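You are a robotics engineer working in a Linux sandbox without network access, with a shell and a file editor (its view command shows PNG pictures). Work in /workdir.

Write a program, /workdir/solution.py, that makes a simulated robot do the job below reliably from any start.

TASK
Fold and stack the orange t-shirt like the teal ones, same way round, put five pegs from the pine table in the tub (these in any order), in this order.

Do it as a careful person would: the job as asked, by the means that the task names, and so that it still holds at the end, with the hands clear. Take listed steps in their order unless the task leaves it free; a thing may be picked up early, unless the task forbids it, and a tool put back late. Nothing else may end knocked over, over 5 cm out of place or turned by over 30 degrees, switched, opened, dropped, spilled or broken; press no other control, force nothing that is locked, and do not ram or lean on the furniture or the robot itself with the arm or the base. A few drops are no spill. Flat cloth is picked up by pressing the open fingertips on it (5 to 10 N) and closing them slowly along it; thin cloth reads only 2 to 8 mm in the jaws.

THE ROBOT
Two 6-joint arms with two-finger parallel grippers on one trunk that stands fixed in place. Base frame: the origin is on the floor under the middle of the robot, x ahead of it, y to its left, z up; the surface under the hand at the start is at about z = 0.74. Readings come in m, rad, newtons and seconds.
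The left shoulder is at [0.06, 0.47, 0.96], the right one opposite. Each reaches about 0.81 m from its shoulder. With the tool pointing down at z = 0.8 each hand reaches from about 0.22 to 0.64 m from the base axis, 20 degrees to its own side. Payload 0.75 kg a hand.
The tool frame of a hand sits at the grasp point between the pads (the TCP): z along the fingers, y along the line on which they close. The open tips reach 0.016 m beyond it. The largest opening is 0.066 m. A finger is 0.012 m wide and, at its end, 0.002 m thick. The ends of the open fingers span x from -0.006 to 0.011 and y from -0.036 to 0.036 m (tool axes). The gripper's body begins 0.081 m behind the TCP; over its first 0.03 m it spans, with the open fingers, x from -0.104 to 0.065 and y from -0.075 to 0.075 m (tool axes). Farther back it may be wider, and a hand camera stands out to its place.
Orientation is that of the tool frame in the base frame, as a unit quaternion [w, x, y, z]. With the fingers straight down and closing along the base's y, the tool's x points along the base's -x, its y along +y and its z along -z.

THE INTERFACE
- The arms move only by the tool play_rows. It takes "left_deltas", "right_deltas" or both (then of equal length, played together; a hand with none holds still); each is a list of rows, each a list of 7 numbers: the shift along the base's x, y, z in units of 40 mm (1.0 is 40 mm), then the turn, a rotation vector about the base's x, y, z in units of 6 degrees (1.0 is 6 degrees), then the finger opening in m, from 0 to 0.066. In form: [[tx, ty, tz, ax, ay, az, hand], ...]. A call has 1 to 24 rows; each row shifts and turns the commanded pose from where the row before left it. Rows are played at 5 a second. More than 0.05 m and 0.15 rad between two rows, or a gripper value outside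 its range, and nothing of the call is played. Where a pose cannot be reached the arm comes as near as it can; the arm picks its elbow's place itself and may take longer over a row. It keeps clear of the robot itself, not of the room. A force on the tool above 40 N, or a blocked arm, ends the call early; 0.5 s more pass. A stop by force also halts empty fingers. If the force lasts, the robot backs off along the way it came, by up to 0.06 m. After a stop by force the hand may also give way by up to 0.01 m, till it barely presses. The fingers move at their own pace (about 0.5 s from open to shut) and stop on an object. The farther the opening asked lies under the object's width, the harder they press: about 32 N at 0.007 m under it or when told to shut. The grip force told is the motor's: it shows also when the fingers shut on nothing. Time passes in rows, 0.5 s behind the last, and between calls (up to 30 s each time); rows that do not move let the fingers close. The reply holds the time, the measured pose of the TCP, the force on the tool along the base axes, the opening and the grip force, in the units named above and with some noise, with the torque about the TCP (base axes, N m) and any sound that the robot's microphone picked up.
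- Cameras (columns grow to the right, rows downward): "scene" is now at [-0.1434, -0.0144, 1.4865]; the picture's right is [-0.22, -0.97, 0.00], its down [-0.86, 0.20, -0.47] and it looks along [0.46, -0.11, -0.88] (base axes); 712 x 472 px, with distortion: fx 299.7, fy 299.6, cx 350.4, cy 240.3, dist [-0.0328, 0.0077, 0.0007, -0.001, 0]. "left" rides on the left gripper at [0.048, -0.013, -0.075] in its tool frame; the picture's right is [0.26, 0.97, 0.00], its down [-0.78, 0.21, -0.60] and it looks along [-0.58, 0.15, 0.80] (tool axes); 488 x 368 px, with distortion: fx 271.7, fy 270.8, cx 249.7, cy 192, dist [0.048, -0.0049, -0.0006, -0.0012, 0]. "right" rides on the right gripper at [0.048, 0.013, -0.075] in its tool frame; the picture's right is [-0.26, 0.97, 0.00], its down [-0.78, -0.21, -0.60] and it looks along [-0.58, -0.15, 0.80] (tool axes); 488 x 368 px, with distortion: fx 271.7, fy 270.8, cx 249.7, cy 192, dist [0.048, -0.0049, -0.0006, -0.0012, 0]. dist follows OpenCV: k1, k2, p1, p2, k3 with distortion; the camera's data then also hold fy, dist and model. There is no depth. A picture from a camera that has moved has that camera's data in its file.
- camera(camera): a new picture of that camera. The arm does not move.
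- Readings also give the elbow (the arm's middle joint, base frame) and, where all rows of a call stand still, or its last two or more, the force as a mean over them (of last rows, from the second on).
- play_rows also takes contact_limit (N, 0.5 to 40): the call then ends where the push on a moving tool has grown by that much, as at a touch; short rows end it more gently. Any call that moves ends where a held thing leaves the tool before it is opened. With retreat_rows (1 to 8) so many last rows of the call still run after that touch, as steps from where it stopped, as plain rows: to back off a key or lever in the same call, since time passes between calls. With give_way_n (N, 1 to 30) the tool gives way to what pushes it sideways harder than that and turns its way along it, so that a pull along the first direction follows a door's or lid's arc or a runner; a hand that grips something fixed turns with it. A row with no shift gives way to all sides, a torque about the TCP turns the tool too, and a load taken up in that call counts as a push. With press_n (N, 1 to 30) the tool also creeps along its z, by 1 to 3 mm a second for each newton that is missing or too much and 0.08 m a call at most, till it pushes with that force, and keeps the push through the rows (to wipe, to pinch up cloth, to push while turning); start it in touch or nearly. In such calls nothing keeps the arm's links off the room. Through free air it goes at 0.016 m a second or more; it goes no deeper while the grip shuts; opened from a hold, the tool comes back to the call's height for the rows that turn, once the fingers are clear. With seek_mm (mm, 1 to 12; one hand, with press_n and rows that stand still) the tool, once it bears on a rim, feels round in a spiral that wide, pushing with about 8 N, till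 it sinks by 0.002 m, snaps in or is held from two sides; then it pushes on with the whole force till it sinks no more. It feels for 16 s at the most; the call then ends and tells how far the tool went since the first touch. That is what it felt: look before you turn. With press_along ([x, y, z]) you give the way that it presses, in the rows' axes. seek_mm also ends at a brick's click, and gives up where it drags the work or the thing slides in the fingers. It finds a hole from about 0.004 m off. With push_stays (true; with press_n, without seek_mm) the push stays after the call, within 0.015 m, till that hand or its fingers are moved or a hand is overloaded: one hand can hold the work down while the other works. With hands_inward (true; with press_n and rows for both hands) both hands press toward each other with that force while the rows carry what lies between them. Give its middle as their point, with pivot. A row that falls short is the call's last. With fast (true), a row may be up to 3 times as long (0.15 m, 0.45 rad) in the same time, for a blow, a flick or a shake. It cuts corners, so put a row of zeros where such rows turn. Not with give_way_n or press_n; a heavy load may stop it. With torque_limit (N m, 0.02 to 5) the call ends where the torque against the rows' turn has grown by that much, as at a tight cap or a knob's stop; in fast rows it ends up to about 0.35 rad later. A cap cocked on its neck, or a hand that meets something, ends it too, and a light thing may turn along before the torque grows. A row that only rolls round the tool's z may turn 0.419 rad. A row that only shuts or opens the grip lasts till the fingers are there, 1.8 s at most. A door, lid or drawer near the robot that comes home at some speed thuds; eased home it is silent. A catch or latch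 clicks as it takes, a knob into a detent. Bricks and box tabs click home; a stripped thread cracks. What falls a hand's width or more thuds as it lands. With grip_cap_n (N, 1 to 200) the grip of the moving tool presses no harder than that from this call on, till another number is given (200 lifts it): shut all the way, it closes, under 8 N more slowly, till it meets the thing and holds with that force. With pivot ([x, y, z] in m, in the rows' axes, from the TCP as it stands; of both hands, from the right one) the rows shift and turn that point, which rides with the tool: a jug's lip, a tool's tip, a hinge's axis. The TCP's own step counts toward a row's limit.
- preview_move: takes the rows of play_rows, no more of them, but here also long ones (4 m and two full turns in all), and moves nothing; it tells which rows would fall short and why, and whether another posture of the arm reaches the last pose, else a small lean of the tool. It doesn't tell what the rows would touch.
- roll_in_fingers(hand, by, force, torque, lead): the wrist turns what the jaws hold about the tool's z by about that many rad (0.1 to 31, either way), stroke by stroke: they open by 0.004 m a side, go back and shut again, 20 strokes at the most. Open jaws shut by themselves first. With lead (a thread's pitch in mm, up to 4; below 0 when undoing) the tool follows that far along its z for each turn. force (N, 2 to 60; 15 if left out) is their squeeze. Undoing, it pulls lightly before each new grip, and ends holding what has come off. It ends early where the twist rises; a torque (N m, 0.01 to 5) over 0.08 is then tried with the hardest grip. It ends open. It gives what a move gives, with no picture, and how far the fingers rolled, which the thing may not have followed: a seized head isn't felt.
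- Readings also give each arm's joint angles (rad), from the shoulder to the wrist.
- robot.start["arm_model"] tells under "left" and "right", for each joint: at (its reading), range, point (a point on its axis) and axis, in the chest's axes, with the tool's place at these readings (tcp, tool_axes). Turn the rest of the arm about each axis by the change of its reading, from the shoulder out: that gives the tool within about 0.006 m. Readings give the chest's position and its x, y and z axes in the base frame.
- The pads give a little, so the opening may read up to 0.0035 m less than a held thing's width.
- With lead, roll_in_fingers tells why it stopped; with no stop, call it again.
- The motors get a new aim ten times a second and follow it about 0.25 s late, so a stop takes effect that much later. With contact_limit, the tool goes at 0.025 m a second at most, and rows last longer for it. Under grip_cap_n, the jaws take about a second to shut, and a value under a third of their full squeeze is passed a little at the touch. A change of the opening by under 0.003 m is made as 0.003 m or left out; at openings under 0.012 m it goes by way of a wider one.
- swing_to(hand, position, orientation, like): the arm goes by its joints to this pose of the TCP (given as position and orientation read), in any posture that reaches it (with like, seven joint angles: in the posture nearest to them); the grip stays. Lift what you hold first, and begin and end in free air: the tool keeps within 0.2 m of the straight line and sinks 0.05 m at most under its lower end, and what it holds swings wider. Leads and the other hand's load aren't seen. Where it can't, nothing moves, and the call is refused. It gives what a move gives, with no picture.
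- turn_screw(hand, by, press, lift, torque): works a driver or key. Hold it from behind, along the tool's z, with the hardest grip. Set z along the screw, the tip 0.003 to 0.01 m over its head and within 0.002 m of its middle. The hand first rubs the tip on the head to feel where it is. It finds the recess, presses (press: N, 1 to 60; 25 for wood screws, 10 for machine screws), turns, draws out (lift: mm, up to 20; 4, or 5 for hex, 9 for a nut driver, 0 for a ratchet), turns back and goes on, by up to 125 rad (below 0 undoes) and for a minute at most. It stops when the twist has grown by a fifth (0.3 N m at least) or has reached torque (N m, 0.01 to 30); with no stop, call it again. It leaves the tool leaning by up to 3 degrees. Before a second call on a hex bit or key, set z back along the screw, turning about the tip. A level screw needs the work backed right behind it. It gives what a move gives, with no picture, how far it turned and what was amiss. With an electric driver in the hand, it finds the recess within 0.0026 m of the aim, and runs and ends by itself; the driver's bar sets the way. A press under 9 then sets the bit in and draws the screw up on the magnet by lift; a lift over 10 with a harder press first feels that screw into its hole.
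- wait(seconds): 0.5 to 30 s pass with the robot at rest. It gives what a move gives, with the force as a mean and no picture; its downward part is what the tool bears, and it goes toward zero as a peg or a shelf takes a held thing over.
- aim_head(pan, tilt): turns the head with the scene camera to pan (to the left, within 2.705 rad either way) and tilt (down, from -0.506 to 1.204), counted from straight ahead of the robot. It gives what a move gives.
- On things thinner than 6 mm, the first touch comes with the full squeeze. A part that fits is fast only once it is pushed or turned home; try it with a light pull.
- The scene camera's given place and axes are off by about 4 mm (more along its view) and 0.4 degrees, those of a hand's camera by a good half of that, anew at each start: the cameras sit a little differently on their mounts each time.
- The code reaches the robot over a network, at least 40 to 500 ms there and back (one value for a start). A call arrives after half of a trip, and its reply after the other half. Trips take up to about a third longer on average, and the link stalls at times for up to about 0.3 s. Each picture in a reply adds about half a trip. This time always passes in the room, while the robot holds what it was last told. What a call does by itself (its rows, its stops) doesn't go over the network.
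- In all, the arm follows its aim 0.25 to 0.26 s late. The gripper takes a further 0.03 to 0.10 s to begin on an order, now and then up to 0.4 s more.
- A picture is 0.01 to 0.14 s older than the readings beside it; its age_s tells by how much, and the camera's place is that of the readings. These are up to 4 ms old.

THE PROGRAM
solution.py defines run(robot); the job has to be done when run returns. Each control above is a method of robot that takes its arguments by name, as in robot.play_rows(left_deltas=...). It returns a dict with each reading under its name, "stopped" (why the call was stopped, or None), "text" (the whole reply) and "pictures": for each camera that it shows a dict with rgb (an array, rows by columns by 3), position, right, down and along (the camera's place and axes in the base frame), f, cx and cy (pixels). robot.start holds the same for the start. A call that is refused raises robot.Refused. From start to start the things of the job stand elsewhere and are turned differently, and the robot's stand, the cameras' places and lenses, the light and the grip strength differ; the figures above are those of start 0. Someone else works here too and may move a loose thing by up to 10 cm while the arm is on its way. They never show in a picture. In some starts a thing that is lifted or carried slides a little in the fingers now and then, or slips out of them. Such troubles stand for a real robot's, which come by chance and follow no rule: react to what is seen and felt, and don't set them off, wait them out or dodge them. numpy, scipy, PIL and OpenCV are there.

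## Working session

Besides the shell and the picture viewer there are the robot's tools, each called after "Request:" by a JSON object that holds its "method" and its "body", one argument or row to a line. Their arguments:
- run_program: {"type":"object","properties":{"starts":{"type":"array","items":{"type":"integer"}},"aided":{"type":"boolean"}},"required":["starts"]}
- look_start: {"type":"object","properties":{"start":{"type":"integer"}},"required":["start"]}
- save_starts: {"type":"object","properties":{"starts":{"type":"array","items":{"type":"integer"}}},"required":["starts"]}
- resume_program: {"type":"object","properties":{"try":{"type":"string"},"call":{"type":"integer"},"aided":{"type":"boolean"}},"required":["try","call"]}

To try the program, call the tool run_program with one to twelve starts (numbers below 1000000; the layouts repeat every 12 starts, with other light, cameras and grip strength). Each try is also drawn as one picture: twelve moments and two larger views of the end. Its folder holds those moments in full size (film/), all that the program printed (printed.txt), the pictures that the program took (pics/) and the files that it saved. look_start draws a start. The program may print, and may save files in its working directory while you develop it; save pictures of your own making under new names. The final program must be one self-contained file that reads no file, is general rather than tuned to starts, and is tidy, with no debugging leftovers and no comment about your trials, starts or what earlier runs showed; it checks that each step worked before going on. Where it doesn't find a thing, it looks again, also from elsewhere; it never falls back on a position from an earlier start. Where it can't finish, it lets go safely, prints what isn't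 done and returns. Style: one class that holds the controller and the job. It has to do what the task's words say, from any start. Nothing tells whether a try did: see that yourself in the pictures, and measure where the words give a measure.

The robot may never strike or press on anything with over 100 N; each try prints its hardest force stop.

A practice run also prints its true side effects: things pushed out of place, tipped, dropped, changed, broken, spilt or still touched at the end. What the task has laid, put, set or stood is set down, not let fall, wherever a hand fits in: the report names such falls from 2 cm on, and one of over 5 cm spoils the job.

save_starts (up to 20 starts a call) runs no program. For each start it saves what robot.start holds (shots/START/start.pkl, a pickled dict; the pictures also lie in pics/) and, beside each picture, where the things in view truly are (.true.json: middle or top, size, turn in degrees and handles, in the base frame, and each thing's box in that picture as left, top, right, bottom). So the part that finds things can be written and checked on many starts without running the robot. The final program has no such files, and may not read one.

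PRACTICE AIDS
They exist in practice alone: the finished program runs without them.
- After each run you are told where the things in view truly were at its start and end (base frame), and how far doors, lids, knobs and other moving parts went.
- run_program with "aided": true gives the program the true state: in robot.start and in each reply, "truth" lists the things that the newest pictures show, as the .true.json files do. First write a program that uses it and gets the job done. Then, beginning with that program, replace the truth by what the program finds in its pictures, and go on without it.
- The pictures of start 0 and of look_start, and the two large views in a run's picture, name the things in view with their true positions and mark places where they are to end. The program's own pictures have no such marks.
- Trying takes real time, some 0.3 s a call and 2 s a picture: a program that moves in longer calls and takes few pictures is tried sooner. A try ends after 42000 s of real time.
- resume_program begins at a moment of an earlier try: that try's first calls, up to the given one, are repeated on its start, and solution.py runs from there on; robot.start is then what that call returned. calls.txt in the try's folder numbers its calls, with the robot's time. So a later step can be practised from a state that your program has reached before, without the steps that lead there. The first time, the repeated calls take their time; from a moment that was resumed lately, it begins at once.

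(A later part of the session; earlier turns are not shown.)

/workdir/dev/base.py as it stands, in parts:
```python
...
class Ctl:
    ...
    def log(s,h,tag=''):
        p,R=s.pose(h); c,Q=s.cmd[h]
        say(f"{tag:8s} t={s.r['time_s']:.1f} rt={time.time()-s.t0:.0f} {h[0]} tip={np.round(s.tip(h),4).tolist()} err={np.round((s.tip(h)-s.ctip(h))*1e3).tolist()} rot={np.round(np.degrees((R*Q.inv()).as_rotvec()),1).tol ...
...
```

Request:
{"method": "run_program", "body": {
  "starts": [0,1,7,8,12,13,19,20,24,25,31,32],
  "aided": true
}}

```text
start 0: the program ran to its end; ended at 108 s after 69 calls; force stops 0; side effects: none; picture: runs/011_start0/film.png
truly, at the start (base frame, m): orange t-shirt middle [0.441, -0.265, 0.742], its own corners (two of the hem, then the upper outer ends) [[0.228, -0.454, 0.742], [0.193, -0.123, 0.742], [0.529, -0.001, 0.743], [0.582, -0.504, 0.743]], the middle of its top edge [0.643, -0.243, 0.742], 100% lying open; peg middle [0.304, 0.161, 0.748], turned 112.0 degrees; peg tub top [0.739, 0.26, 0.744], turned 75.0 degrees; peg middle [0.327, -0.06, 0.748], turned -169.0 degrees; peg middle [0.59, 0.117, 0.748], turned -60.0 degrees; peg middle [0.236, 0.002, 0.748], turned 89.0 degrees; peg middle [0.469, 0.12, 0.748], turned -23.0 degrees
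truly, at the end (base frame, m): orange t-shirt middle [0.374, -0.524, 0.777], its own corners (two of the hem, then the upper outer ends) [[0.468, -0.535, 0.742], [0.42, -0.715, 0.785], [0.4, -0.438, 0.749], [0.378, -0.414, 0.763]], the middle of its top edge [0.397, -0.357, 0.759], 29% lying open; peg middle [0.304, 0.161, 0.748], turned 112.0 degrees; peg middle [0.327, -0.06, 0.748], turned -169.0 degrees; peg middle [0.59, 0.117, 0.748], turned -60.0 degrees; peg middle [0.236, 0.002, 0.748], turned 89.0 degrees; peg middle [0.469, 0.12, 0.748], turned -23.0 degrees; folded teal t-shirt middle [0.357, -0.63, 0.771], turned -90.0 degrees; folded teal t-shirt middle [0.355, -0.621, 0.75], turned -93.0 degrees; tub middle [0.739, 0.26, 0.762], turned 75.0 degrees

start 1: the program ran to its end; ended at 114 s after 69 calls; force stops 0; side effects: none; picture: runs/011_start1/film.png
truly, at the start (base frame, m): orange t-shirt middle [0.441, -0.264, 0.742], its own corners (two of the hem, then the upper outer ends) [[0.228, -0.454, 0.742], [0.193, -0.123, 0.742], [0.529, -0.001, 0.743], [0.582, -0.503, 0.743]], the middle of its top edge [0.643, -0.243, 0.742], 100% lying open; peg middle [0.417, 0.182, 0.748], turned -141.0 degrees; peg tub top [0.699, 0.211, 0.744], turned -175.0 degrees; peg middle [0.51, 0.152, 0.748], turned 153.0 degrees; peg middle [0.346, -0.03, 0.748], turned -105.0 degrees; peg middle [0.472, 0.042, 0.748], turned -131.0 degrees; peg middle [0.368, 0.058, 0.748], turned -47.0 degrees
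truly, at the end (base frame, m): orange t-shirt middle [0.364, -0.631, 0.787], its own corners (two of the hem, then the upper outer ends) [[0.486, -0.595, 0.761], [0.429, -0.746, 0.78], [0.408, -0.588, 0.787], [0.409, -0.527, 0.741]], the middle of its top edge [0.46, -0.609, 0.794], 34% lying open; peg middle [0.417, 0.182, 0.748], turned -141.0 degrees; peg middle [0.51, 0.152, 0.748], turned 153.0 degrees; peg middle [0.346, -0.03, 0.748], turned -105.0 degrees; peg middle [0.472, 0.042, 0.748], turned -131.0 degrees; peg middle [0.368, 0.058, 0.748], turned -47.0 degrees; folded teal t-shirt middle [0.36, -0.651, 0.771], turned -80.0 degrees; folded teal t-shirt middle [0.36, -0.642, 0.75], turned -83.0 degrees; tub middle [0.699, 0.211, 0.762], turned -175.0 degrees

start 7: the program ran to its end; ended at 126 s after 70 calls; force stops 0; side effects: none; picture: runs/011_start7/film.png
truly, at the start (base frame, m): orange t-shirt middle [0.456, -0.265, 0.742], its own corners (two of the hem, then the upper outer ends) [[0.253, -0.466, 0.742], [0.201, -0.137, 0.742], [0.53, 0.002, 0.743], [0.609, -0.497, 0.743]], the middle of its top edge [0.656, -0.234, 0.742], 100% lying open; peg middle [0.279, -0.047, 0.748], turned 59.0 degrees; peg tub top [0.727, 0.302, 0.744], turned -100.0 degrees; peg middle [0.403, 0.048, 0.748], turned -93.0 degrees; peg middle [0.268, 0.188, 0.748], turned -10.0 degrees; peg middle [0.536, 0.031, 0.748], turned -4.0 degrees; peg middle [0.574, 0.121, 0.748], turned 94.0 degrees; tub middle [0.727, 0.302, 0.762], turned -100.0 degrees
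truly, at the end (base frame, m): orange t-shirt middle [0.362, -0.646, 0.801], its own corners (two of the hem, then the upper outer ends) [[0.444, -0.605, 0.799], [0.457, -0.712, 0.783], [0.465, -0.756, 0.77], [0.397, -0.628, 0.807]], the middle of its top edge [0.449, -0.666, 0.817], 26% lying open; peg middle [0.279, -0.047, 0.748], turned 59.0 degrees; peg middle [0.403, 0.048, 0.748], turned -93.0 degrees; peg middle [0.268, 0.188, 0.748], turned -10.0 degrees; peg middle [0.536, 0.031, 0.748], turned -4.0 degrees; peg middle [0.574, 0.121, 0.748], turned 94.0 degrees; folded teal t-shirt middle [0.367, -0.649, 0.771], turned -97.0 degrees; folded teal t-shirt middle [0.365, -0.651, 0.75], turned -99.0 degrees; tub middle [0.727, 0.302, 0.762], turned -100.0 degrees

start 8: the program ran to its end; ended at 107 s after 70 calls; force stops 0; side effects: none; picture: runs/011_start8/film.png
truly, at the start (base frame, m): orange t-shirt middle [0.441, -0.265, 0.742], its own corners (two of the hem, then the upper outer ends) [[0.228, -0.454, 0.742], [0.193, -0.123, 0.742], [0.529, -0.001, 0.743], [0.582, -0.504, 0.743]], the middle of its top edge [0.643, -0.243, 0.742], 100% lying open; peg middle [0.479, 0.058, 0.748], turned 35.0 degrees; peg tub top [0.687, 0.298, 0.744], turned 105.0 degrees; peg middle [0.379, 0.184, 0.748], turned -112.0 degrees; peg middle [0.361, 0.087, 0.748], turned -169.0 degrees; peg middle [0.577, 0.062, 0.748], turned 154.0 degrees; peg middle [0.347, 0.01, 0.748], turned 170.0 degrees
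truly, at the end (base frame, m): orange t-shirt middle [0.369, -0.544, 0.78], its own corners (two of the hem, then the upper outer ends) [[0.465, -0.537, 0.742], [0.434, -0.65, 0.783], [0.378, -0.442, 0.751], [0.39, -0.461, 0.777]], the middle of its top edge [0.415, -0.397, 0.761], 27% lying open; peg middle [0.479, 0.058, 0.748], turned 35.0 degrees; peg middle [0.379, 0.184, 0.748], turned -112.0 degrees; peg middle [0.361, 0.087, 0.748], turned -169.0 degrees; peg middle [0.577, 0.062, 0.748], turned 154.0 degrees; peg middle [0.347, 0.01, 0.748], turned 170.0 degrees; folded teal t-shirt middle [0.36, -0.63, 0.771], turned -72.0 degrees; folded teal t-shirt middle [0.358, -0.623, 0.75], turned -74.0 degrees; tub middle [0.687, 0.298, 0.762], turned 105.0 degrees

start 12: the program ran to its end; ended at 133 s after 74 calls; force stops 0; side effects: none; picture: runs/011_start12/film.png
truly, at the start (base frame, m): orange t-shirt middle [0.441, -0.265, 0.742], its own corners (two of the hem, then the upper outer ends) [[0.228, -0.454, 0.742], [0.193, -0.123, 0.742], [0.529, -0.001, 0.743], [0.582, -0.504, 0.743]], the middle of its top edge [0.643, -0.243, 0.742], 100% lying open; peg middle [0.304, 0.161, 0.748], turned 112.0 degrees; peg tub top [0.739, 0.26, 0.744], turned 75.0 degrees; peg middle [0.327, -0.06, 0.748], turned -169.0 degrees; peg middle [0.59, 0.117, 0.748], turned -60.0 degrees; peg middle [0.236, 0.002, 0.748], turned 89.0 degrees; peg middle [0.469, 0.12, 0.748], turned -23.0 degrees; tub middle [0.739, 0.26, 0.762], turned 75.0 degrees
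truly, at the end (base frame, m): orange t-shirt middle [0.382, -0.516, 0.775], its own corners (two of the hem, then the upper outer ends) [[0.468, -0.517, 0.748], [0.413, -0.651, 0.802], [0.397, -0.444, 0.749], [0.432, -0.45, 0.769]], the middle of its top edge [0.449, -0.37, 0.762], 28% lying open; peg middle [0.304, 0.161, 0.748], turned 112.0 degrees; peg middle [0.327, -0.06, 0.748], turned -169.0 degrees; peg middle [0.59, 0.117, 0.748], turned -60.0 degrees; peg middle [0.236, 0.002, 0.748], turned 89.0 degrees; peg middle [0.469, 0.12, 0.748], turned -23.0 degrees; folded teal t-shirt middle [0.356, -0.631, 0.771], turned -91.0 degrees; folded teal t-shirt middle [0.354, -0.621, 0.75], turned -93.0 degrees; tub middle [0.739, 0.26, 0.762], turned 75.0 degrees

start 13: the program ran to its end; ended at 118 s after 74 calls; force stops 0; side effects: none; picture: runs/011_start13/film.png
truly, at the start (base frame, m): orange t-shirt middle [0.441, -0.264, 0.742], its own corners (two of the hem, then the upper outer ends) [[0.228, -0.454, 0.742], [0.193, -0.123, 0.742], [0.529, -0.001, 0.743], [0.582, -0.503, 0.743]], the middle of its top edge [0.643, -0.243, 0.742], 100% lying open; peg middle [0.417, 0.182, 0.748], turned -141.0 degrees; peg tub top [0.699, 0.211, 0.744], turned -175.0 degrees; peg middle [0.51, 0.152, 0.748], turned 153.0 degrees; peg middle [0.346, -0.03, 0.748], turned -105.0 degrees; peg middle [0.472, 0.042, 0.748], turned -131.0 degrees; peg middle [0.368, 0.058, 0.748], turned -47.0 degrees; tub middle [0.699, 0.211, 0.762], turned -175.0 degrees
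truly, at the end (base frame, m): orange t-shirt middle [0.361, -0.576, 0.776], its own corners (two of the hem, then the upper outer ends) [[0.339, -0.534, 0.777], [0.379, -0.585, 0.782], [0.201, -0.533, 0.741], [0.359, -0.552, 0.783]], the middle of its top edge [0.32, -0.441, 0.742], 34% lying open; peg middle [0.417, 0.182, 0.748], turned -141.0 degrees; peg middle [0.51, 0.152, 0.748], turned 153.0 degrees; peg middle [0.355, -0.011, 0.748], turned -96.0 degrees; peg middle [0.468, 0.046, 0.748], turned -118.0 degrees; peg middle [0.368, 0.058, 0.748], turned -47.0 degrees; folded teal t-shirt middle [0.358, -0.674, 0.771], turned -87.0 degrees; folded teal t-shirt middle [0.36, -0.653, 0.75], turned -85.0 degrees; tub middle [0.699, 0.211, 0.762], turned -175.0 degrees

start 19: the program ran to its end; ended at 124 s after 76 calls; force stops 0; side effects: none; picture: runs/011_start19/film.png
truly, at the start (base frame, m): orange t-shirt middle [0.456, -0.265, 0.742], its own corners (two of the hem, then the upper outer ends) [[0.253, -0.466, 0.742], [0.201, -0.137, 0.742], [0.53, 0.002, 0.743], [0.609, -0.497, 0.743]], the middle of its top edge [0.656, -0.234, 0.742], 100% lying open; peg middle [0.279, -0.047, 0.748], turned 59.0 degrees; peg tub top [0.727, 0.302, 0.744], turned -100.0 degrees; peg middle [0.403, 0.048, 0.748], turned -93.0 degrees; peg middle [0.268, 0.188, 0.748], turned -10.0 degrees; peg middle [0.536, 0.031, 0.748], turned -4.0 degrees; peg middle [0.574, 0.121, 0.748], turned 94.0 degrees; tub middle [0.727, 0.302, 0.762], turned -100.0 degrees
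truly, at the end (base frame, m): orange t-shirt middle [0.35, -0.633, 0.802], its own corners (two of the hem, then the upper outer ends) [[0.461, -0.596, 0.791], [0.413, -0.703, 0.785], [0.39, -0.618, 0.798], [0.384, -0.665, 0.802]], the middle of its top edge [0.457, -0.664, 0.783], 26% lying open; peg middle [0.249, -0.029, 0.748], turned 44.0 degrees; peg middle [0.403, 0.048, 0.748], turned -93.0 degrees; peg middle [0.268, 0.188, 0.748], turned -10.0 degrees; peg middle [0.536, 0.031, 0.748], turned -4.0 degrees; peg middle [0.574, 0.121, 0.748], turned 94.0 degrees; folded teal t-shirt middle [0.367, -0.649, 0.771], turned -97.0 degrees; folded teal t-shirt middle [0.365, -0.651, 0.75], turned -99.0 degrees; tub middle [0.727, 0.302, 0.762], turned -100.0 degrees

start 20: the program ran to its end; ended at 116 s after 72 calls; force stops 0; side effects: none; picture: runs/011_start20/film.png
truly, at the start (base frame, m): orange t-shirt middle [0.441, -0.265, 0.742], its own corners (two of the hem, then the upper outer ends) [[0.228, -0.454, 0.742], [0.193, -0.123, 0.742], [0.529, -0.001, 0.743], [0.582, -0.504, 0.743]], the middle of its top edge [0.643, -0.243, 0.742], 100% lying open; peg middle [0.479, 0.058, 0.748], turned 35.0 degrees; peg tub top [0.687, 0.298, 0.744], turned 105.0 degrees; peg middle [0.379, 0.184, 0.748], turned -112.0 degrees; peg middle [0.361, 0.087, 0.748], turned -169.0 degrees; peg middle [0.577, 0.062, 0.748], turned 154.0 degrees; peg middle [0.347, 0.01, 0.748], turned 170.0 degrees
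truly, at the end (base frame, m): orange t-shirt middle [0.36, -0.523, 0.772], its own corners (two of the hem, then the upper outer ends) [[0.457, -0.481, 0.742], [0.427, -0.673, 0.793], [0.363, -0.45, 0.749], [0.369, -0.438, 0.778]], the middle of its top edge [0.395, -0.363, 0.756], 31% lying open; peg middle [0.479, 0.058, 0.748], turned 35.0 degrees; peg middle [0.379, 0.184, 0.748], turned -112.0 degrees; peg middle [0.361, 0.087, 0.748], turned -169.0 degrees; peg middle [0.577, 0.062, 0.748], turned 154.0 degrees; peg middle [0.347, 0.01, 0.748], turned 170.0 degrees; folded teal t-shirt middle [0.36, -0.629, 0.771], turned -72.0 degrees; folded teal t-shirt middle [0.358, -0.623, 0.75], turned -74.0 degrees; tub middle [0.687, 0.298, 0.762], turned 105.0 degrees

start 24: the program ran to its end; ended at 141 s after 68 calls; force stops 0; side effects: none; picture: runs/011_start24/film.png
truly, at the start (base frame, m): orange t-shirt middle [0.441, -0.265, 0.742], its own corners (two of the hem, then the upper outer ends) [[0.228, -0.454, 0.742], [0.193, -0.123, 0.742], [0.529, -0.001, 0.743], [0.582, -0.504, 0.743]], the middle of its top edge [0.643, -0.243, 0.742], 100% lying open; peg middle [0.304, 0.161, 0.748], turned 112.0 degrees; peg tub top [0.739, 0.26, 0.744], turned 75.0 degrees; peg middle [0.327, -0.06, 0.748], turned -169.0 degrees; peg middle [0.59, 0.117, 0.748], turned -60.0 degrees; peg middle [0.236, 0.002, 0.748], turned 89.0 degrees; peg middle [0.469, 0.12, 0.748], turned -23.0 degrees
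truly, at the end (base frame, m): orange t-shirt middle [0.354, -0.606, 0.797], its own corners (two of the hem, then the upper outer ends) [[0.472, -0.53, 0.783], [0.442, -0.65, 0.791], [0.398, -0.596, 0.786], [0.405, -0.577, 0.795]], the middle of its top edge [0.447, -0.616, 0.797], 26% lying open; peg middle [0.304, 0.161, 0.748], turned 112.0 degrees; peg middle [0.327, -0.06, 0.748], turned -169.0 degrees; peg middle [0.59, 0.117, 0.748], turned -60.0 degrees; peg middle [0.236, 0.002, 0.748], turned 89.0 degrees; peg middle [0.469, 0.12, 0.748], turned -23.0 degrees; folded teal t-shirt middle [0.355, -0.623, 0.771], turned -90.0 degrees; folded teal t-shirt middle [0.355, -0.614, 0.75], turned -93.0 degrees; tub middle [0.739, 0.26, 0.762], turned 75.0 degrees

start 25: the program ran to its end; ended at 110 s after 75 calls; force stops 0; side effects: none; picture: runs/011_start25/film.png
truly, at the start (base frame, m): orange t-shirt middle [0.441, -0.265, 0.742], its own corners (two of the hem, then the upper outer ends) [[0.228, -0.454, 0.742], [0.193, -0.123, 0.742], [0.529, -0.001, 0.743], [0.582, -0.504, 0.743]], the middle of its top edge [0.643, -0.243, 0.742], 100% lying open; peg middle [0.417, 0.182, 0.748], turned -141.0 degrees; peg tub top [0.699, 0.21, 0.744], turned -175.0 degrees; peg middle [0.51, 0.151, 0.748], turned 153.0 degrees; peg middle [0.346, -0.03, 0.748], turned -105.0 degrees; peg middle [0.472, 0.042, 0.748], turned -131.0 degrees; peg middle [0.368, 0.057, 0.748], turned -48.0 degrees
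truly, at the end (base frame, m): orange t-shirt middle [0.356, -0.608, 0.792], its own corners (two of the hem, then the upper outer ends) [[0.307, -0.554, 0.763], [0.401, -0.599, 0.791], [0.409, -0.6, 0.794], [0.37, -0.429, 0.741]], the middle of its top edge [0.451, -0.6, 0.783], 28% lying open; peg middle [0.417, 0.182, 0.748], turned -141.0 degrees; peg middle [0.51, 0.151, 0.748], turned 153.0 degrees; peg middle [0.345, -0.001, 0.748], turned -119.0 degrees; peg middle [0.472, 0.042, 0.748], turned -131.0 degrees; peg middle [0.368, 0.057, 0.748], turned -48.0 degrees; folded teal t-shirt middle [0.36, -0.651, 0.771], turned -80.0 degrees; folded teal t-shirt middle [0.36, -0.642, 0.75], turned -83.0 degrees; tub middle [0.699, 0.21, 0.762], turned -175.0 degrees

start 31: the program ran to its end; ended at 123 s after 72 calls; force stops 0; side effects: none; picture: runs/011_start31/film.png
truly, at the start (base frame, m): orange t-shirt middle [0.456, -0.265, 0.742], its own corners (two of the hem, then the upper outer ends) [[0.253, -0.466, 0.742], [0.201, -0.137, 0.742], [0.53, 0.002, 0.743], [0.609, -0.497, 0.743]], the middle of its top edge [0.656, -0.234, 0.742], 100% lying open; peg middle [0.279, -0.047, 0.748], turned 59.0 degrees; peg tub top [0.727, 0.302, 0.744], turned -100.0 degrees; peg middle [0.403, 0.048, 0.748], turned -93.0 degrees; peg middle [0.268, 0.188, 0.748], turned -10.0 degrees; peg middle [0.536, 0.031, 0.748], turned -4.0 degrees; peg middle [0.574, 0.121, 0.748], turned 94.0 degrees; tub middle [0.727, 0.302, 0.762], turned -100.0 degrees
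truly, at the end (base frame, m): orange t-shirt middle [0.368, -0.653, 0.795], its own corners (two of the hem, then the upper outer ends) [[0.491, -0.617, 0.779], [0.434, -0.758, 0.75], [0.38, -0.612, 0.796], [0.488, -0.594, 0.748]], the middle of its top edge [0.446, -0.625, 0.787], 29% lying open; peg middle [0.275, -0.059, 0.748], turned 49.0 degrees; peg middle [0.403, 0.048, 0.748], turned -93.0 degrees; peg middle [0.268, 0.188, 0.748], turned -10.0 degrees; peg middle [0.536, 0.031, 0.748], turned -4.0 degrees; peg middle [0.574, 0.121, 0.748], turned 94.0 degrees; folded teal t-shirt middle [0.367, -0.649, 0.771], turned -97.0 degrees; folded teal t-shirt middle [0.365, -0.651, 0.75], turned -99.0 degrees; tub middle [0.727, 0.302, 0.762], turned -100.0 degrees

start 32: the program ran to its end; ended at 135 s after 73 calls; force stops 0; side effects: none; picture: runs/011_start32/film.png
truly, at the start (base frame, m): orange t-shirt middle [0.441, -0.264, 0.742], its own corners (two of the hem, then the upper outer ends) [[0.228, -0.454, 0.742], [0.193, -0.123, 0.742], [0.529, -0.001, 0.743], [0.582, -0.503, 0.743]], the middle of its top edge [0.643, -0.243, 0.742], 100% lying open; peg middle [0.479, 0.058, 0.748], turned 35.0 degrees; peg tub top [0.687, 0.298, 0.744], turned 105.0 degrees; peg middle [0.379, 0.184, 0.748], turned -112.0 degrees; peg middle [0.361, 0.087, 0.748], turned -169.0 degrees; peg middle [0.577, 0.063, 0.748], turned 154.0 degrees; peg middle [0.347, 0.01, 0.748], turned 170.0 degrees
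truly, at the end (base frame, m): orange t-shirt middle [0.357, -0.537, 0.775], its own corners (two of the hem, then the upper outer ends) [[0.401, -0.414, 0.744], [0.239, -0.52, 0.742], [0.375, -0.612, 0.797], [0.328, -0.511, 0.766]], the middle of its top edge [0.447, -0.492, 0.76], 33% lying open; peg middle [0.479, 0.058, 0.748], turned 35.0 degrees; peg middle [0.379, 0.184, 0.748], turned -112.0 degrees; peg middle [0.361, 0.087, 0.748], turned -169.0 degrees; peg middle [0.577, 0.063, 0.748], turned 154.0 degrees; peg middle [0.347, 0.01, 0.748], turned 170.0 degrees; folded teal t-shirt middle [0.36, -0.629, 0.771], turned -72.0 degrees; folded teal t-shirt middle [0.358, -0.623, 0.75], turned -74.0 degrees; tub middle [0.687, 0.298, 0.762], turned 105.0 degrees
```

```bash
cd /workdir; cat > grips.py <<'E'
import re,sys
r=sys.argv[1]
for i in sys.argv[2].split(','):
    out=[];prev={}
    for l in open(f'runs/{r}_start{i}/log.txt'):
        if 'SHIRT' in l and re.search(r'SHIRT (right|left|half|end) own',l): out.append(f"T{float(re.search(r'top (\S+)',l).group(1))*1e3-740:.0f}")
        if '!!' in l: out.append('!!')
        if 'stopped' in l: out.append('STOP')
        m=re.match(r'(\w+) +t=([\d.]+).* ([rl]) tip=.* o=(\S+) g=(\S+)',l)
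        if not m: continue
        tag,t,h,o,g=m.groups()
        if prev.get(h) in('close','close2') and tag!='close2': out.append(f"{h}{float(o)*1e3:.1f}")
        prev[h]=tag
    print(i,*out)
E
S=0,1,7,8,12,13,19,20,24,25,31,32; python grips.py 011 $S; python snaps.py pics/m.png 011 $S 0 0.75 0.48 0.27 0.0013 12;  python snaps.py pics/m2.png 011 $S=-2 -2 0.76 0.30 0.27 0.0011 6 2>/dev/null; python snaps.py pics/m2.png 011 $S -2,-1 0.775 0.30 0.27 0.0014 8; python -c "
import cv2; i=cv2.imread('pics/m.png'); cv2.imwrite('pics/m.png',cv2.resize(i,None,fx=0.62,fy=0.62,interpolation=cv2.INTER_AREA))"
```

```text
0 r2.9 T29 r3.2 T42 l4.6 r3.6 T46 r3.4 T77
1 r0.0 !! T10 r3.4 T27 l4.0 r4.0 T50 r5.9 T113
7 r4.3 T27 r4.1 T47 !! l6.7 r4.1 !! T57 r4.0 T93
8 r3.4 !! T27 r3.0 T28 l3.4 r4.3 T46 r4.3 !! T87
12 r3.1 T27 r3.1 T42 !! !! l1.5 r4.0 T45 r3.4 T80
13 r2.7 T31 !! !! !! r0.0 !! T31 !! !! !! l0.0 r3.1 !! !! T46 !! r2.0 !! T79
19 r4.8 T25 r2.7 T25 l2.0 r3.1 T41 r3.4 !! T95
20 r3.4 T23 r3.2 T41 l2.0 r4.2 T46 r3.1 !! T76
24 r4.6 T35 r4.6 T54 l3.2 r2.4 !! T42 r4.9 T87
25 r0.2 !! T7 r3.0 T28 l3.5 r0.0 T48 !! r4.2 T91
31 r2.9 T28 r3.4 T46 l1.7 r2.7 T50 r3.4 !! T88
32 r3.7 T30 !! !! !! !! !! !! r0.0 !! T30 l0.0 r3.0 T44 r4.1 !! T71
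```

View /workdir/pics/m.png

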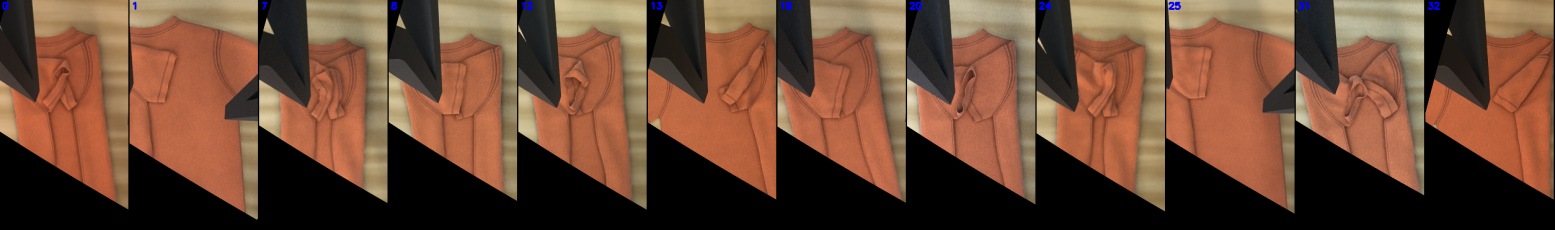

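View /workdir/pics/m2.png

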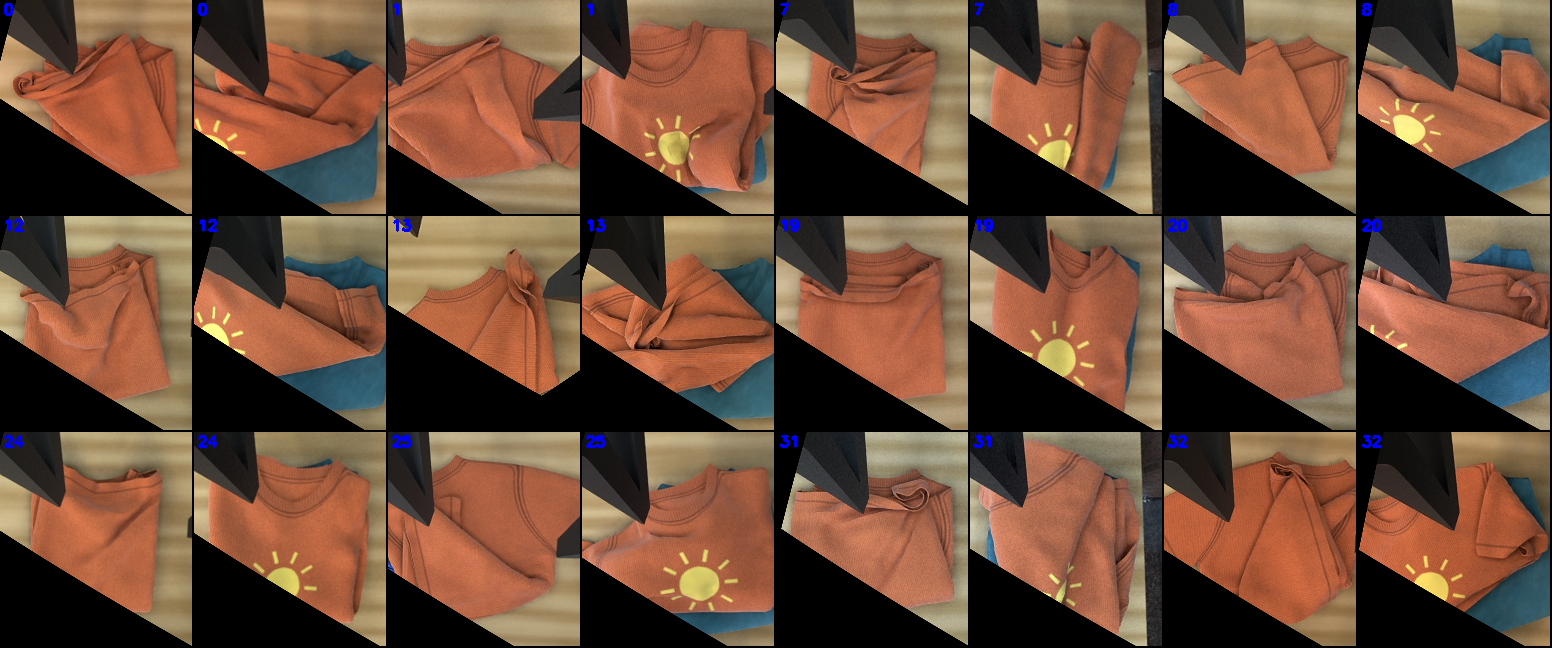

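```bash
cd /workdir; ls; ls dev; wc -l dev/*.py *.py; cat mk.py; cat dev/base.py
```

```text
colstat.py
dev
grips.py
lg.py
lib.py
mk.py
mont.py
pics
runs
shots
snaps.py
solution.py
start0
t1.py
b2.py
b3.py
b4.py
base.py
e1.py
e2.py
e3.py
e4.py
e5.py
e6.py
e7.py
starts.pkl
  100 dev/b2.py
   90 dev/b3.py
  122 dev/b4.py
  158 dev/base.py
   33 dev/e1.py
   50 dev/e2.py
   39 dev/e3.py
   34 dev/e4.py
   64 dev/e5.py
   49 dev/e6.py
   10 dev/e7.py
   12 colstat.py
   14 grips.py
   10 lg.py
   39 lib.py
    9 mk.py
   21 mont.py
   22 snaps.py
  486 solution.py
   12 t1.py
 1374 total
import sys,glob,pickle,os
c='dev/starts.pkl'
S=pickle.load(open(c,'rb')) if os.path.exists(c) else {}
for f in glob.glob('shots/*/start.pkl'):
    n=int(f.split('/')[1])
    if n not in S.values(): S[tuple(pickle.load(open(f,'rb'))['right_position'])]=n
pickle.dump(S,open(c,'wb'))
open('solution.py','w').write(''.join(open('dev/'+a).read()+'\n' for a in sys.argv[1:])+f'START={S!r}\n')
compile(open('solution.py').read(),'s','exec')
import numpy as np, time, cv2
from scipy.spatial.transform import Rotation as Rot
DOWN=Rot.from_matrix(np.diag([-1.,1,-1]))
TABLE=0.74
TIP=0.016
D=np.radians
SH={'left':np.array([0.06,0.47,0.96]),'right':np.array([0.06,-0.47,0.96])}
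HALF=np.array([[0,0],[0,0.1665],[0.268,0.1665],[0.253,0.203],[0.347,0.257],[0.41,0.142],[0.452,0.055],[0.435,0]])
LOG=open('log.txt','w')
def say(*a):
    print(*a,file=LOG,flush=True)
def orient(yaw,lean=(0,0)):
    return Rot.from_rotvec([lean[1],-lean[0],0])*Rot.from_euler('z',yaw)*DOWN
def unit(a): return np.array([np.cos(a),np.sin(a)])
def ang(v): return float(np.arctan2(v[1],v[0]))
def perp(v): return np.array([-v[1],v[0]])
def xyz(p,h): return np.array([p[0],p[1],TABLE+h])
def project(p,P):
    d=np.asarray(P,float)-np.asarray(p['position'])
    z=np.maximum(d@np.asarray(p['along']),1e-3); x=d@np.asarray(p['right'])/z; y=d@np.asarray(p['down'])/z
    k1,k2,p1,p2,k3=p['dist']; r=np.minimum(x*x+y*y,4); s=1+k1*r+k2*r*r+k3*r**3
    return np.stack([p['f']*(x*s+2*p1*x*y+p2*(r+2*x*x))+p['cx'],p['fy']*(y*s+p1*(r+2*y*y)+2*p2*x*y)+p['cy']],-1)
class View:
    def __init__(s,p):
        s.p=p; s.rgb=cv2.GaussianBlur(p['rgb'].astype(np.float32),(0,0),0.6)+4
        g=np.stack(np.meshgrid(np.arange(0.25,0.8,0.005),np.arange(-0.6,0.6,0.005)),-1)
        a,b,l=s.chroma(g,0); m=(b<-0.12)&(a>-0.05)&(a<0.36)
        s.a0,s.b0,s.l0=np.median(a[m]),np.median(b[m]),np.median(l[m])
    def chroma(s,xy,h):
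        uv=project(s.p,np.concatenate([xy,np.broadcast_to(TABLE+np.asarray(h),xy.shape[:-1])[...,None]],-1)).astype(np.float32)
        c=cv2.remap(s.rgb,uv[...,0],uv[...,1],cv2.INTER_LINEAR,borderValue=(4,4,4))
        return np.log(c[...,0]/c[...,1]),np.log(c[...,2]/c[...,1]),c.mean(-1)
    def edges(s,pts,nrm,h,back=0.03,out=0.03):
        t=np.arange(-back,out+0.008,0.001)
        a,b,l=s.chroma(pts[:,None]+t[None,:,None]*nrm[:,None],h); o=(a-s.a0)/0.4
        free=(np.abs(o)<0.35)&(b<s.b0+0.15)|(o<-1.1)
        res=np.full(len(pts),np.nan)
        for i in range(len(pts)):
            k=np.nonzero((o[i,:-8]>=0.5)&(o[i,1:-7]<0.5))[0]
            if len(k):
                k=k[np.argmin(np.abs(t[k]))]
                if free[i,k+4:k+8].all(): res[i]=t[k]+0.001*(o[i,k]-0.5)/(o[i,k]-o[i,k+1])
        return res
def outline(poly,step=0.012):
    P=[];N=[]
    for a,b in zip(poly[:-1],poly[1:]):
        L=np.linalg.norm(b-a); n=max(1,int(L/step)); d=(b-a)/L
        for k in range(n): P.append(a+(b-a)*(k+0.5)/n); N.append(perp(d))
    return np.array(P),np.array(N)
class Ctl:
    def __init__(s,robot):
        s.robot=robot; s.r=robot.start; s.cmd={}; s.grip={}; s.t0=time.time(); s.truth=robot.start.get('truth') or []; s.known={}
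        s.note()
        for h in ('left','right'):
            s.cmd[h]=s.pose(h); s.grip[h]=0.066 if s.r[h+'_opening']>0.06 else (0 if s.r[h+'_gripper_force']>3 else s.r[h+'_opening'])
    def note(s):
        for t in s.truth:
            if t['name'].startswith('folded') and t['centre'][2]>0.76: s.known['pile']=t
    def pose(s,h):
        q=s.r[h+'_orientation']; return np.array(s.r[h+'_position']),Rot.from_quat([q[1],q[2],q[3],q[0]])
    def tip(s,h):
        p,R=s.pose(h); return p+R.apply([0,0,TIP])
    def ctip(s,h):
        p,R=s.cmd[h]; return p+R.apply([0,0,TIP])
    def log(s,h,tag=''):
        p,R=s.pose(h); c,Q=s.cmd[h]
        say(f"{tag:8s} t={s.r['time_s']:.1f} rt={time.time()-s.t0:.0f} {h[0]} tip={np.round(s.tip(h),4).tolist()} err={np.round((s.tip(h)-s.ctip(h))*1e3).tolist()} rot={np.round(np.degrees((R*Q.inv()).as_rotvec()),1).tolist()} F={s.r[h+'_contact_force']} o={s.r[h+'_opening']} g={s.r[h+'_gripper_force']} q={s.r[h+'_joint angles']} {s.r['stopped'] or ''}")
    def rows(s,h,way):
        p,R=s.cmd[h]; out=[]
        for t,Q,o in way:
            q=t-Q.apply([0,0,TIP])
            out.append([*((q-p)/0.04),*((Q*R.inv()).as_rotvec()/D(6)),float(o)]); p,R=q,Q
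        return [[float(x) for x in r] for r in out],(p,R)
    def play(s,ways,tag='',**kw):
        n=max(len(w) for w in ways.values())
        ways={h:w+[w[-1]]*(n-len(w)) for h,w in ways.items()}
        for i in range(0,n,24):
            a={}
            for h,w in ways.items():
                a[h+'_deltas'],s.cmd[h]=s.rows(h,w[i:i+24]); s.grip[h]=w[i:i+24][-1][2]
            s.r=s.robot.play_rows(**a,**kw)
            for h in ways: s.log(h,tag)
            for l in s.r['text'].split('\n'):
                if 'short' in l or 'sound' in l or 'heard' in l: say('   !!',l)
            if s.r['stopped']:
                for h in ways: s.cmd[h]=s.pose(h)
                return False
        return True
    def line(s,h,pts,step=0.04,turn=0.13,start=None):
        t0,R0,o0=start or (s.ctip(h),s.cmd[h][1],s.grip[h]); out=[]
        for t,R,o in pts:
            R=R0 if R is None else R; o=o0 if o is None else o; t=t0 if t is None else np.asarray(t,float)
            rv=(R*R0.inv()).as_rotvec()
            n=max(1,int(np.ceil(max(np.linalg.norm(t-t0)/step,np.linalg.norm(rv)/turn)-1e-6)))
            for k in range(1,n+1): out.append((t0+(t-t0)*k/n,Rot.from_rotvec(rv*k/n)*R0,o))
            t0,R0,o0=t,R,o
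        return out
    def go(s,h,*pts,step=0.04,tag='go',**kw):
        return s.play({h:s.line(h,pts,step)},tag,**kw)
    def look(s,*cams):
        for c in cams:
            r=s.robot.camera(camera=c); s.truth=r.get('truth') or s.truth; s.note()
            if c=='scene': s.view=View(r['pictures'][c])
        return r
    def shirt(s,tag=''):
        for t in s.truth or []:
            if t['name'].startswith('orange'):
                if hasattr(s,'o'): say('   SHIRT',tag,'own',[s.uv(c) for c in t['own_corners']],'neck',s.uv(t['neck']),'top',t['top_z'],'open',t['lies_open'],'centre',s.uv(t['centre']),'corners',[s.uv(c)[:2] for c in t['corners']])
                return t
    def setframe(s,o,a):
        s.o=np.array(o); s.a=a; s.u=unit(a); s.v=perp(s.u)
    def frame(s):
        c=np.array(s.shirt()['own_corners'])[:,:2]; v=c[1]-c[0]
        s.setframe((c[0]+c[1])/2,ang(v)-np.pi/2)
    def fit(s,P,N,h=0.003):
        for reach in (0.04,0.03,0.02,0.01,0.01):
            M=np.array([s.u,s.v]); p=s.o+P@M; n=N@M
            d=s.view.edges(p,n,h,reach,reach); k=~np.isnan(d); c=p.mean(0)
            A=np.c_[n,(p-c)[:,0]*n[:,1]-(p-c)[:,1]*n[:,0]][k]; w=np.ones(k.sum())
            for _ in range(5):
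                x=np.linalg.solve((A.T*w)@A+1e-4*np.eye(3),(A.T*w)@d[k]); w=1/(1+((A@x-d[k])/0.003)**2)
            r=s.o-c; s.setframe(c+x[:2]+r*np.cos(x[2])+perp(r)*np.sin(x[2]),s.a+x[2])
        say('   FIT',np.round(s.o,4),round(np.degrees(s.a),1),k.mean().round(2),np.sqrt(np.mean((A@x-d[k])**2)).round(4))
    def side(s,sg,v=0.095,us=np.arange(0.04,0.42,0.02)):
        p=np.array([s.xy(u,sg*v) for u in us])
        return us,v+s.view.edges(p,np.tile(sg*s.v,(len(us),1)),0.008,0.05,0.07)
    def xy(s,u,v): return s.o+u*s.u+v*s.v
    def uv(s,p):
        d=np.array(p[:2])-s.o; return [round(float(d@s.u),3),round(float(d@s.v),3),round(p[2]-TABLE,3)]
    def lean_for(s,hand,p,h,dirn=None,base=(0,0),reach=0.585):
        rad=p-SH[hand][:2]; rad/=np.linalg.norm(rad)
        dirn=rad if dirn is None else dirn*np.sign(dirn@rad)
        for k in np.arange(0,0.9,0.02):
            L=np.array(base)+dirn*k
            if np.linalg.norm(xyz(p,h)-orient(0,L).apply([0,0,0.216])-SH[hand])<reach: break
        return L
    def pinch(s,h,p,R,w,h0=0.002,push=0.016,close=(0,),hover=0.09,pic=False):
        s.go(h,(xyz(p,hover),R,w),(xyz(p,0.02+h0),R,w),tag='above')
        if pic: s.look(h)
        e=xyz(p,0)-s.tip(h); e[2]=0
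        s.go(h,(xyz(p,h0-push)+e*0.8,R,w),step=0.012,tag='down')
        for _ in range(3):
            if s.r[h+'_contact_force'][2]>10: break
            s.go(h,(s.ctip(h)-[0,0,0.005],R,w),tag='more')
        c=s.ctip(h)
        s.play({h:[(c,R,w*k) for k in close]},'close')
    def arc(s,h,p1,yaw0,yaw1,lean0,lean1,height,end,n=11):
        p0=s.ctip(h)[:2]; way=[(xyz(p0,0.012),None,0)]; h0=0.012
        for k in range(1,n+1):
            f=k/n; g=(1-np.cos(np.pi*f))/2*0.5+f*0.5
            p=p0+(p1-p0)*g; z=h0+(end-h0)*f+(height-(h0+end)/2)*np.sin(np.pi*f)
            L=s.lean_for(h,p,z,base=np.array(lean0)+(np.array(lean1)-np.array(lean0))*f,reach=0.592)
            way.append((xyz(p,z),orient(yaw0+(yaw1-yaw0)*f,L),0))
        return s.line(h,way,step=0.047,turn=0.147)
    def park(s):
        s.go('right',(xyz((0.26,-0.48),0.28),orient(0),None),tag='park',step=0.048)
    def variant(s,starts):
        return starts.index(START[tuple(s.robot.start['right_position'])])
```

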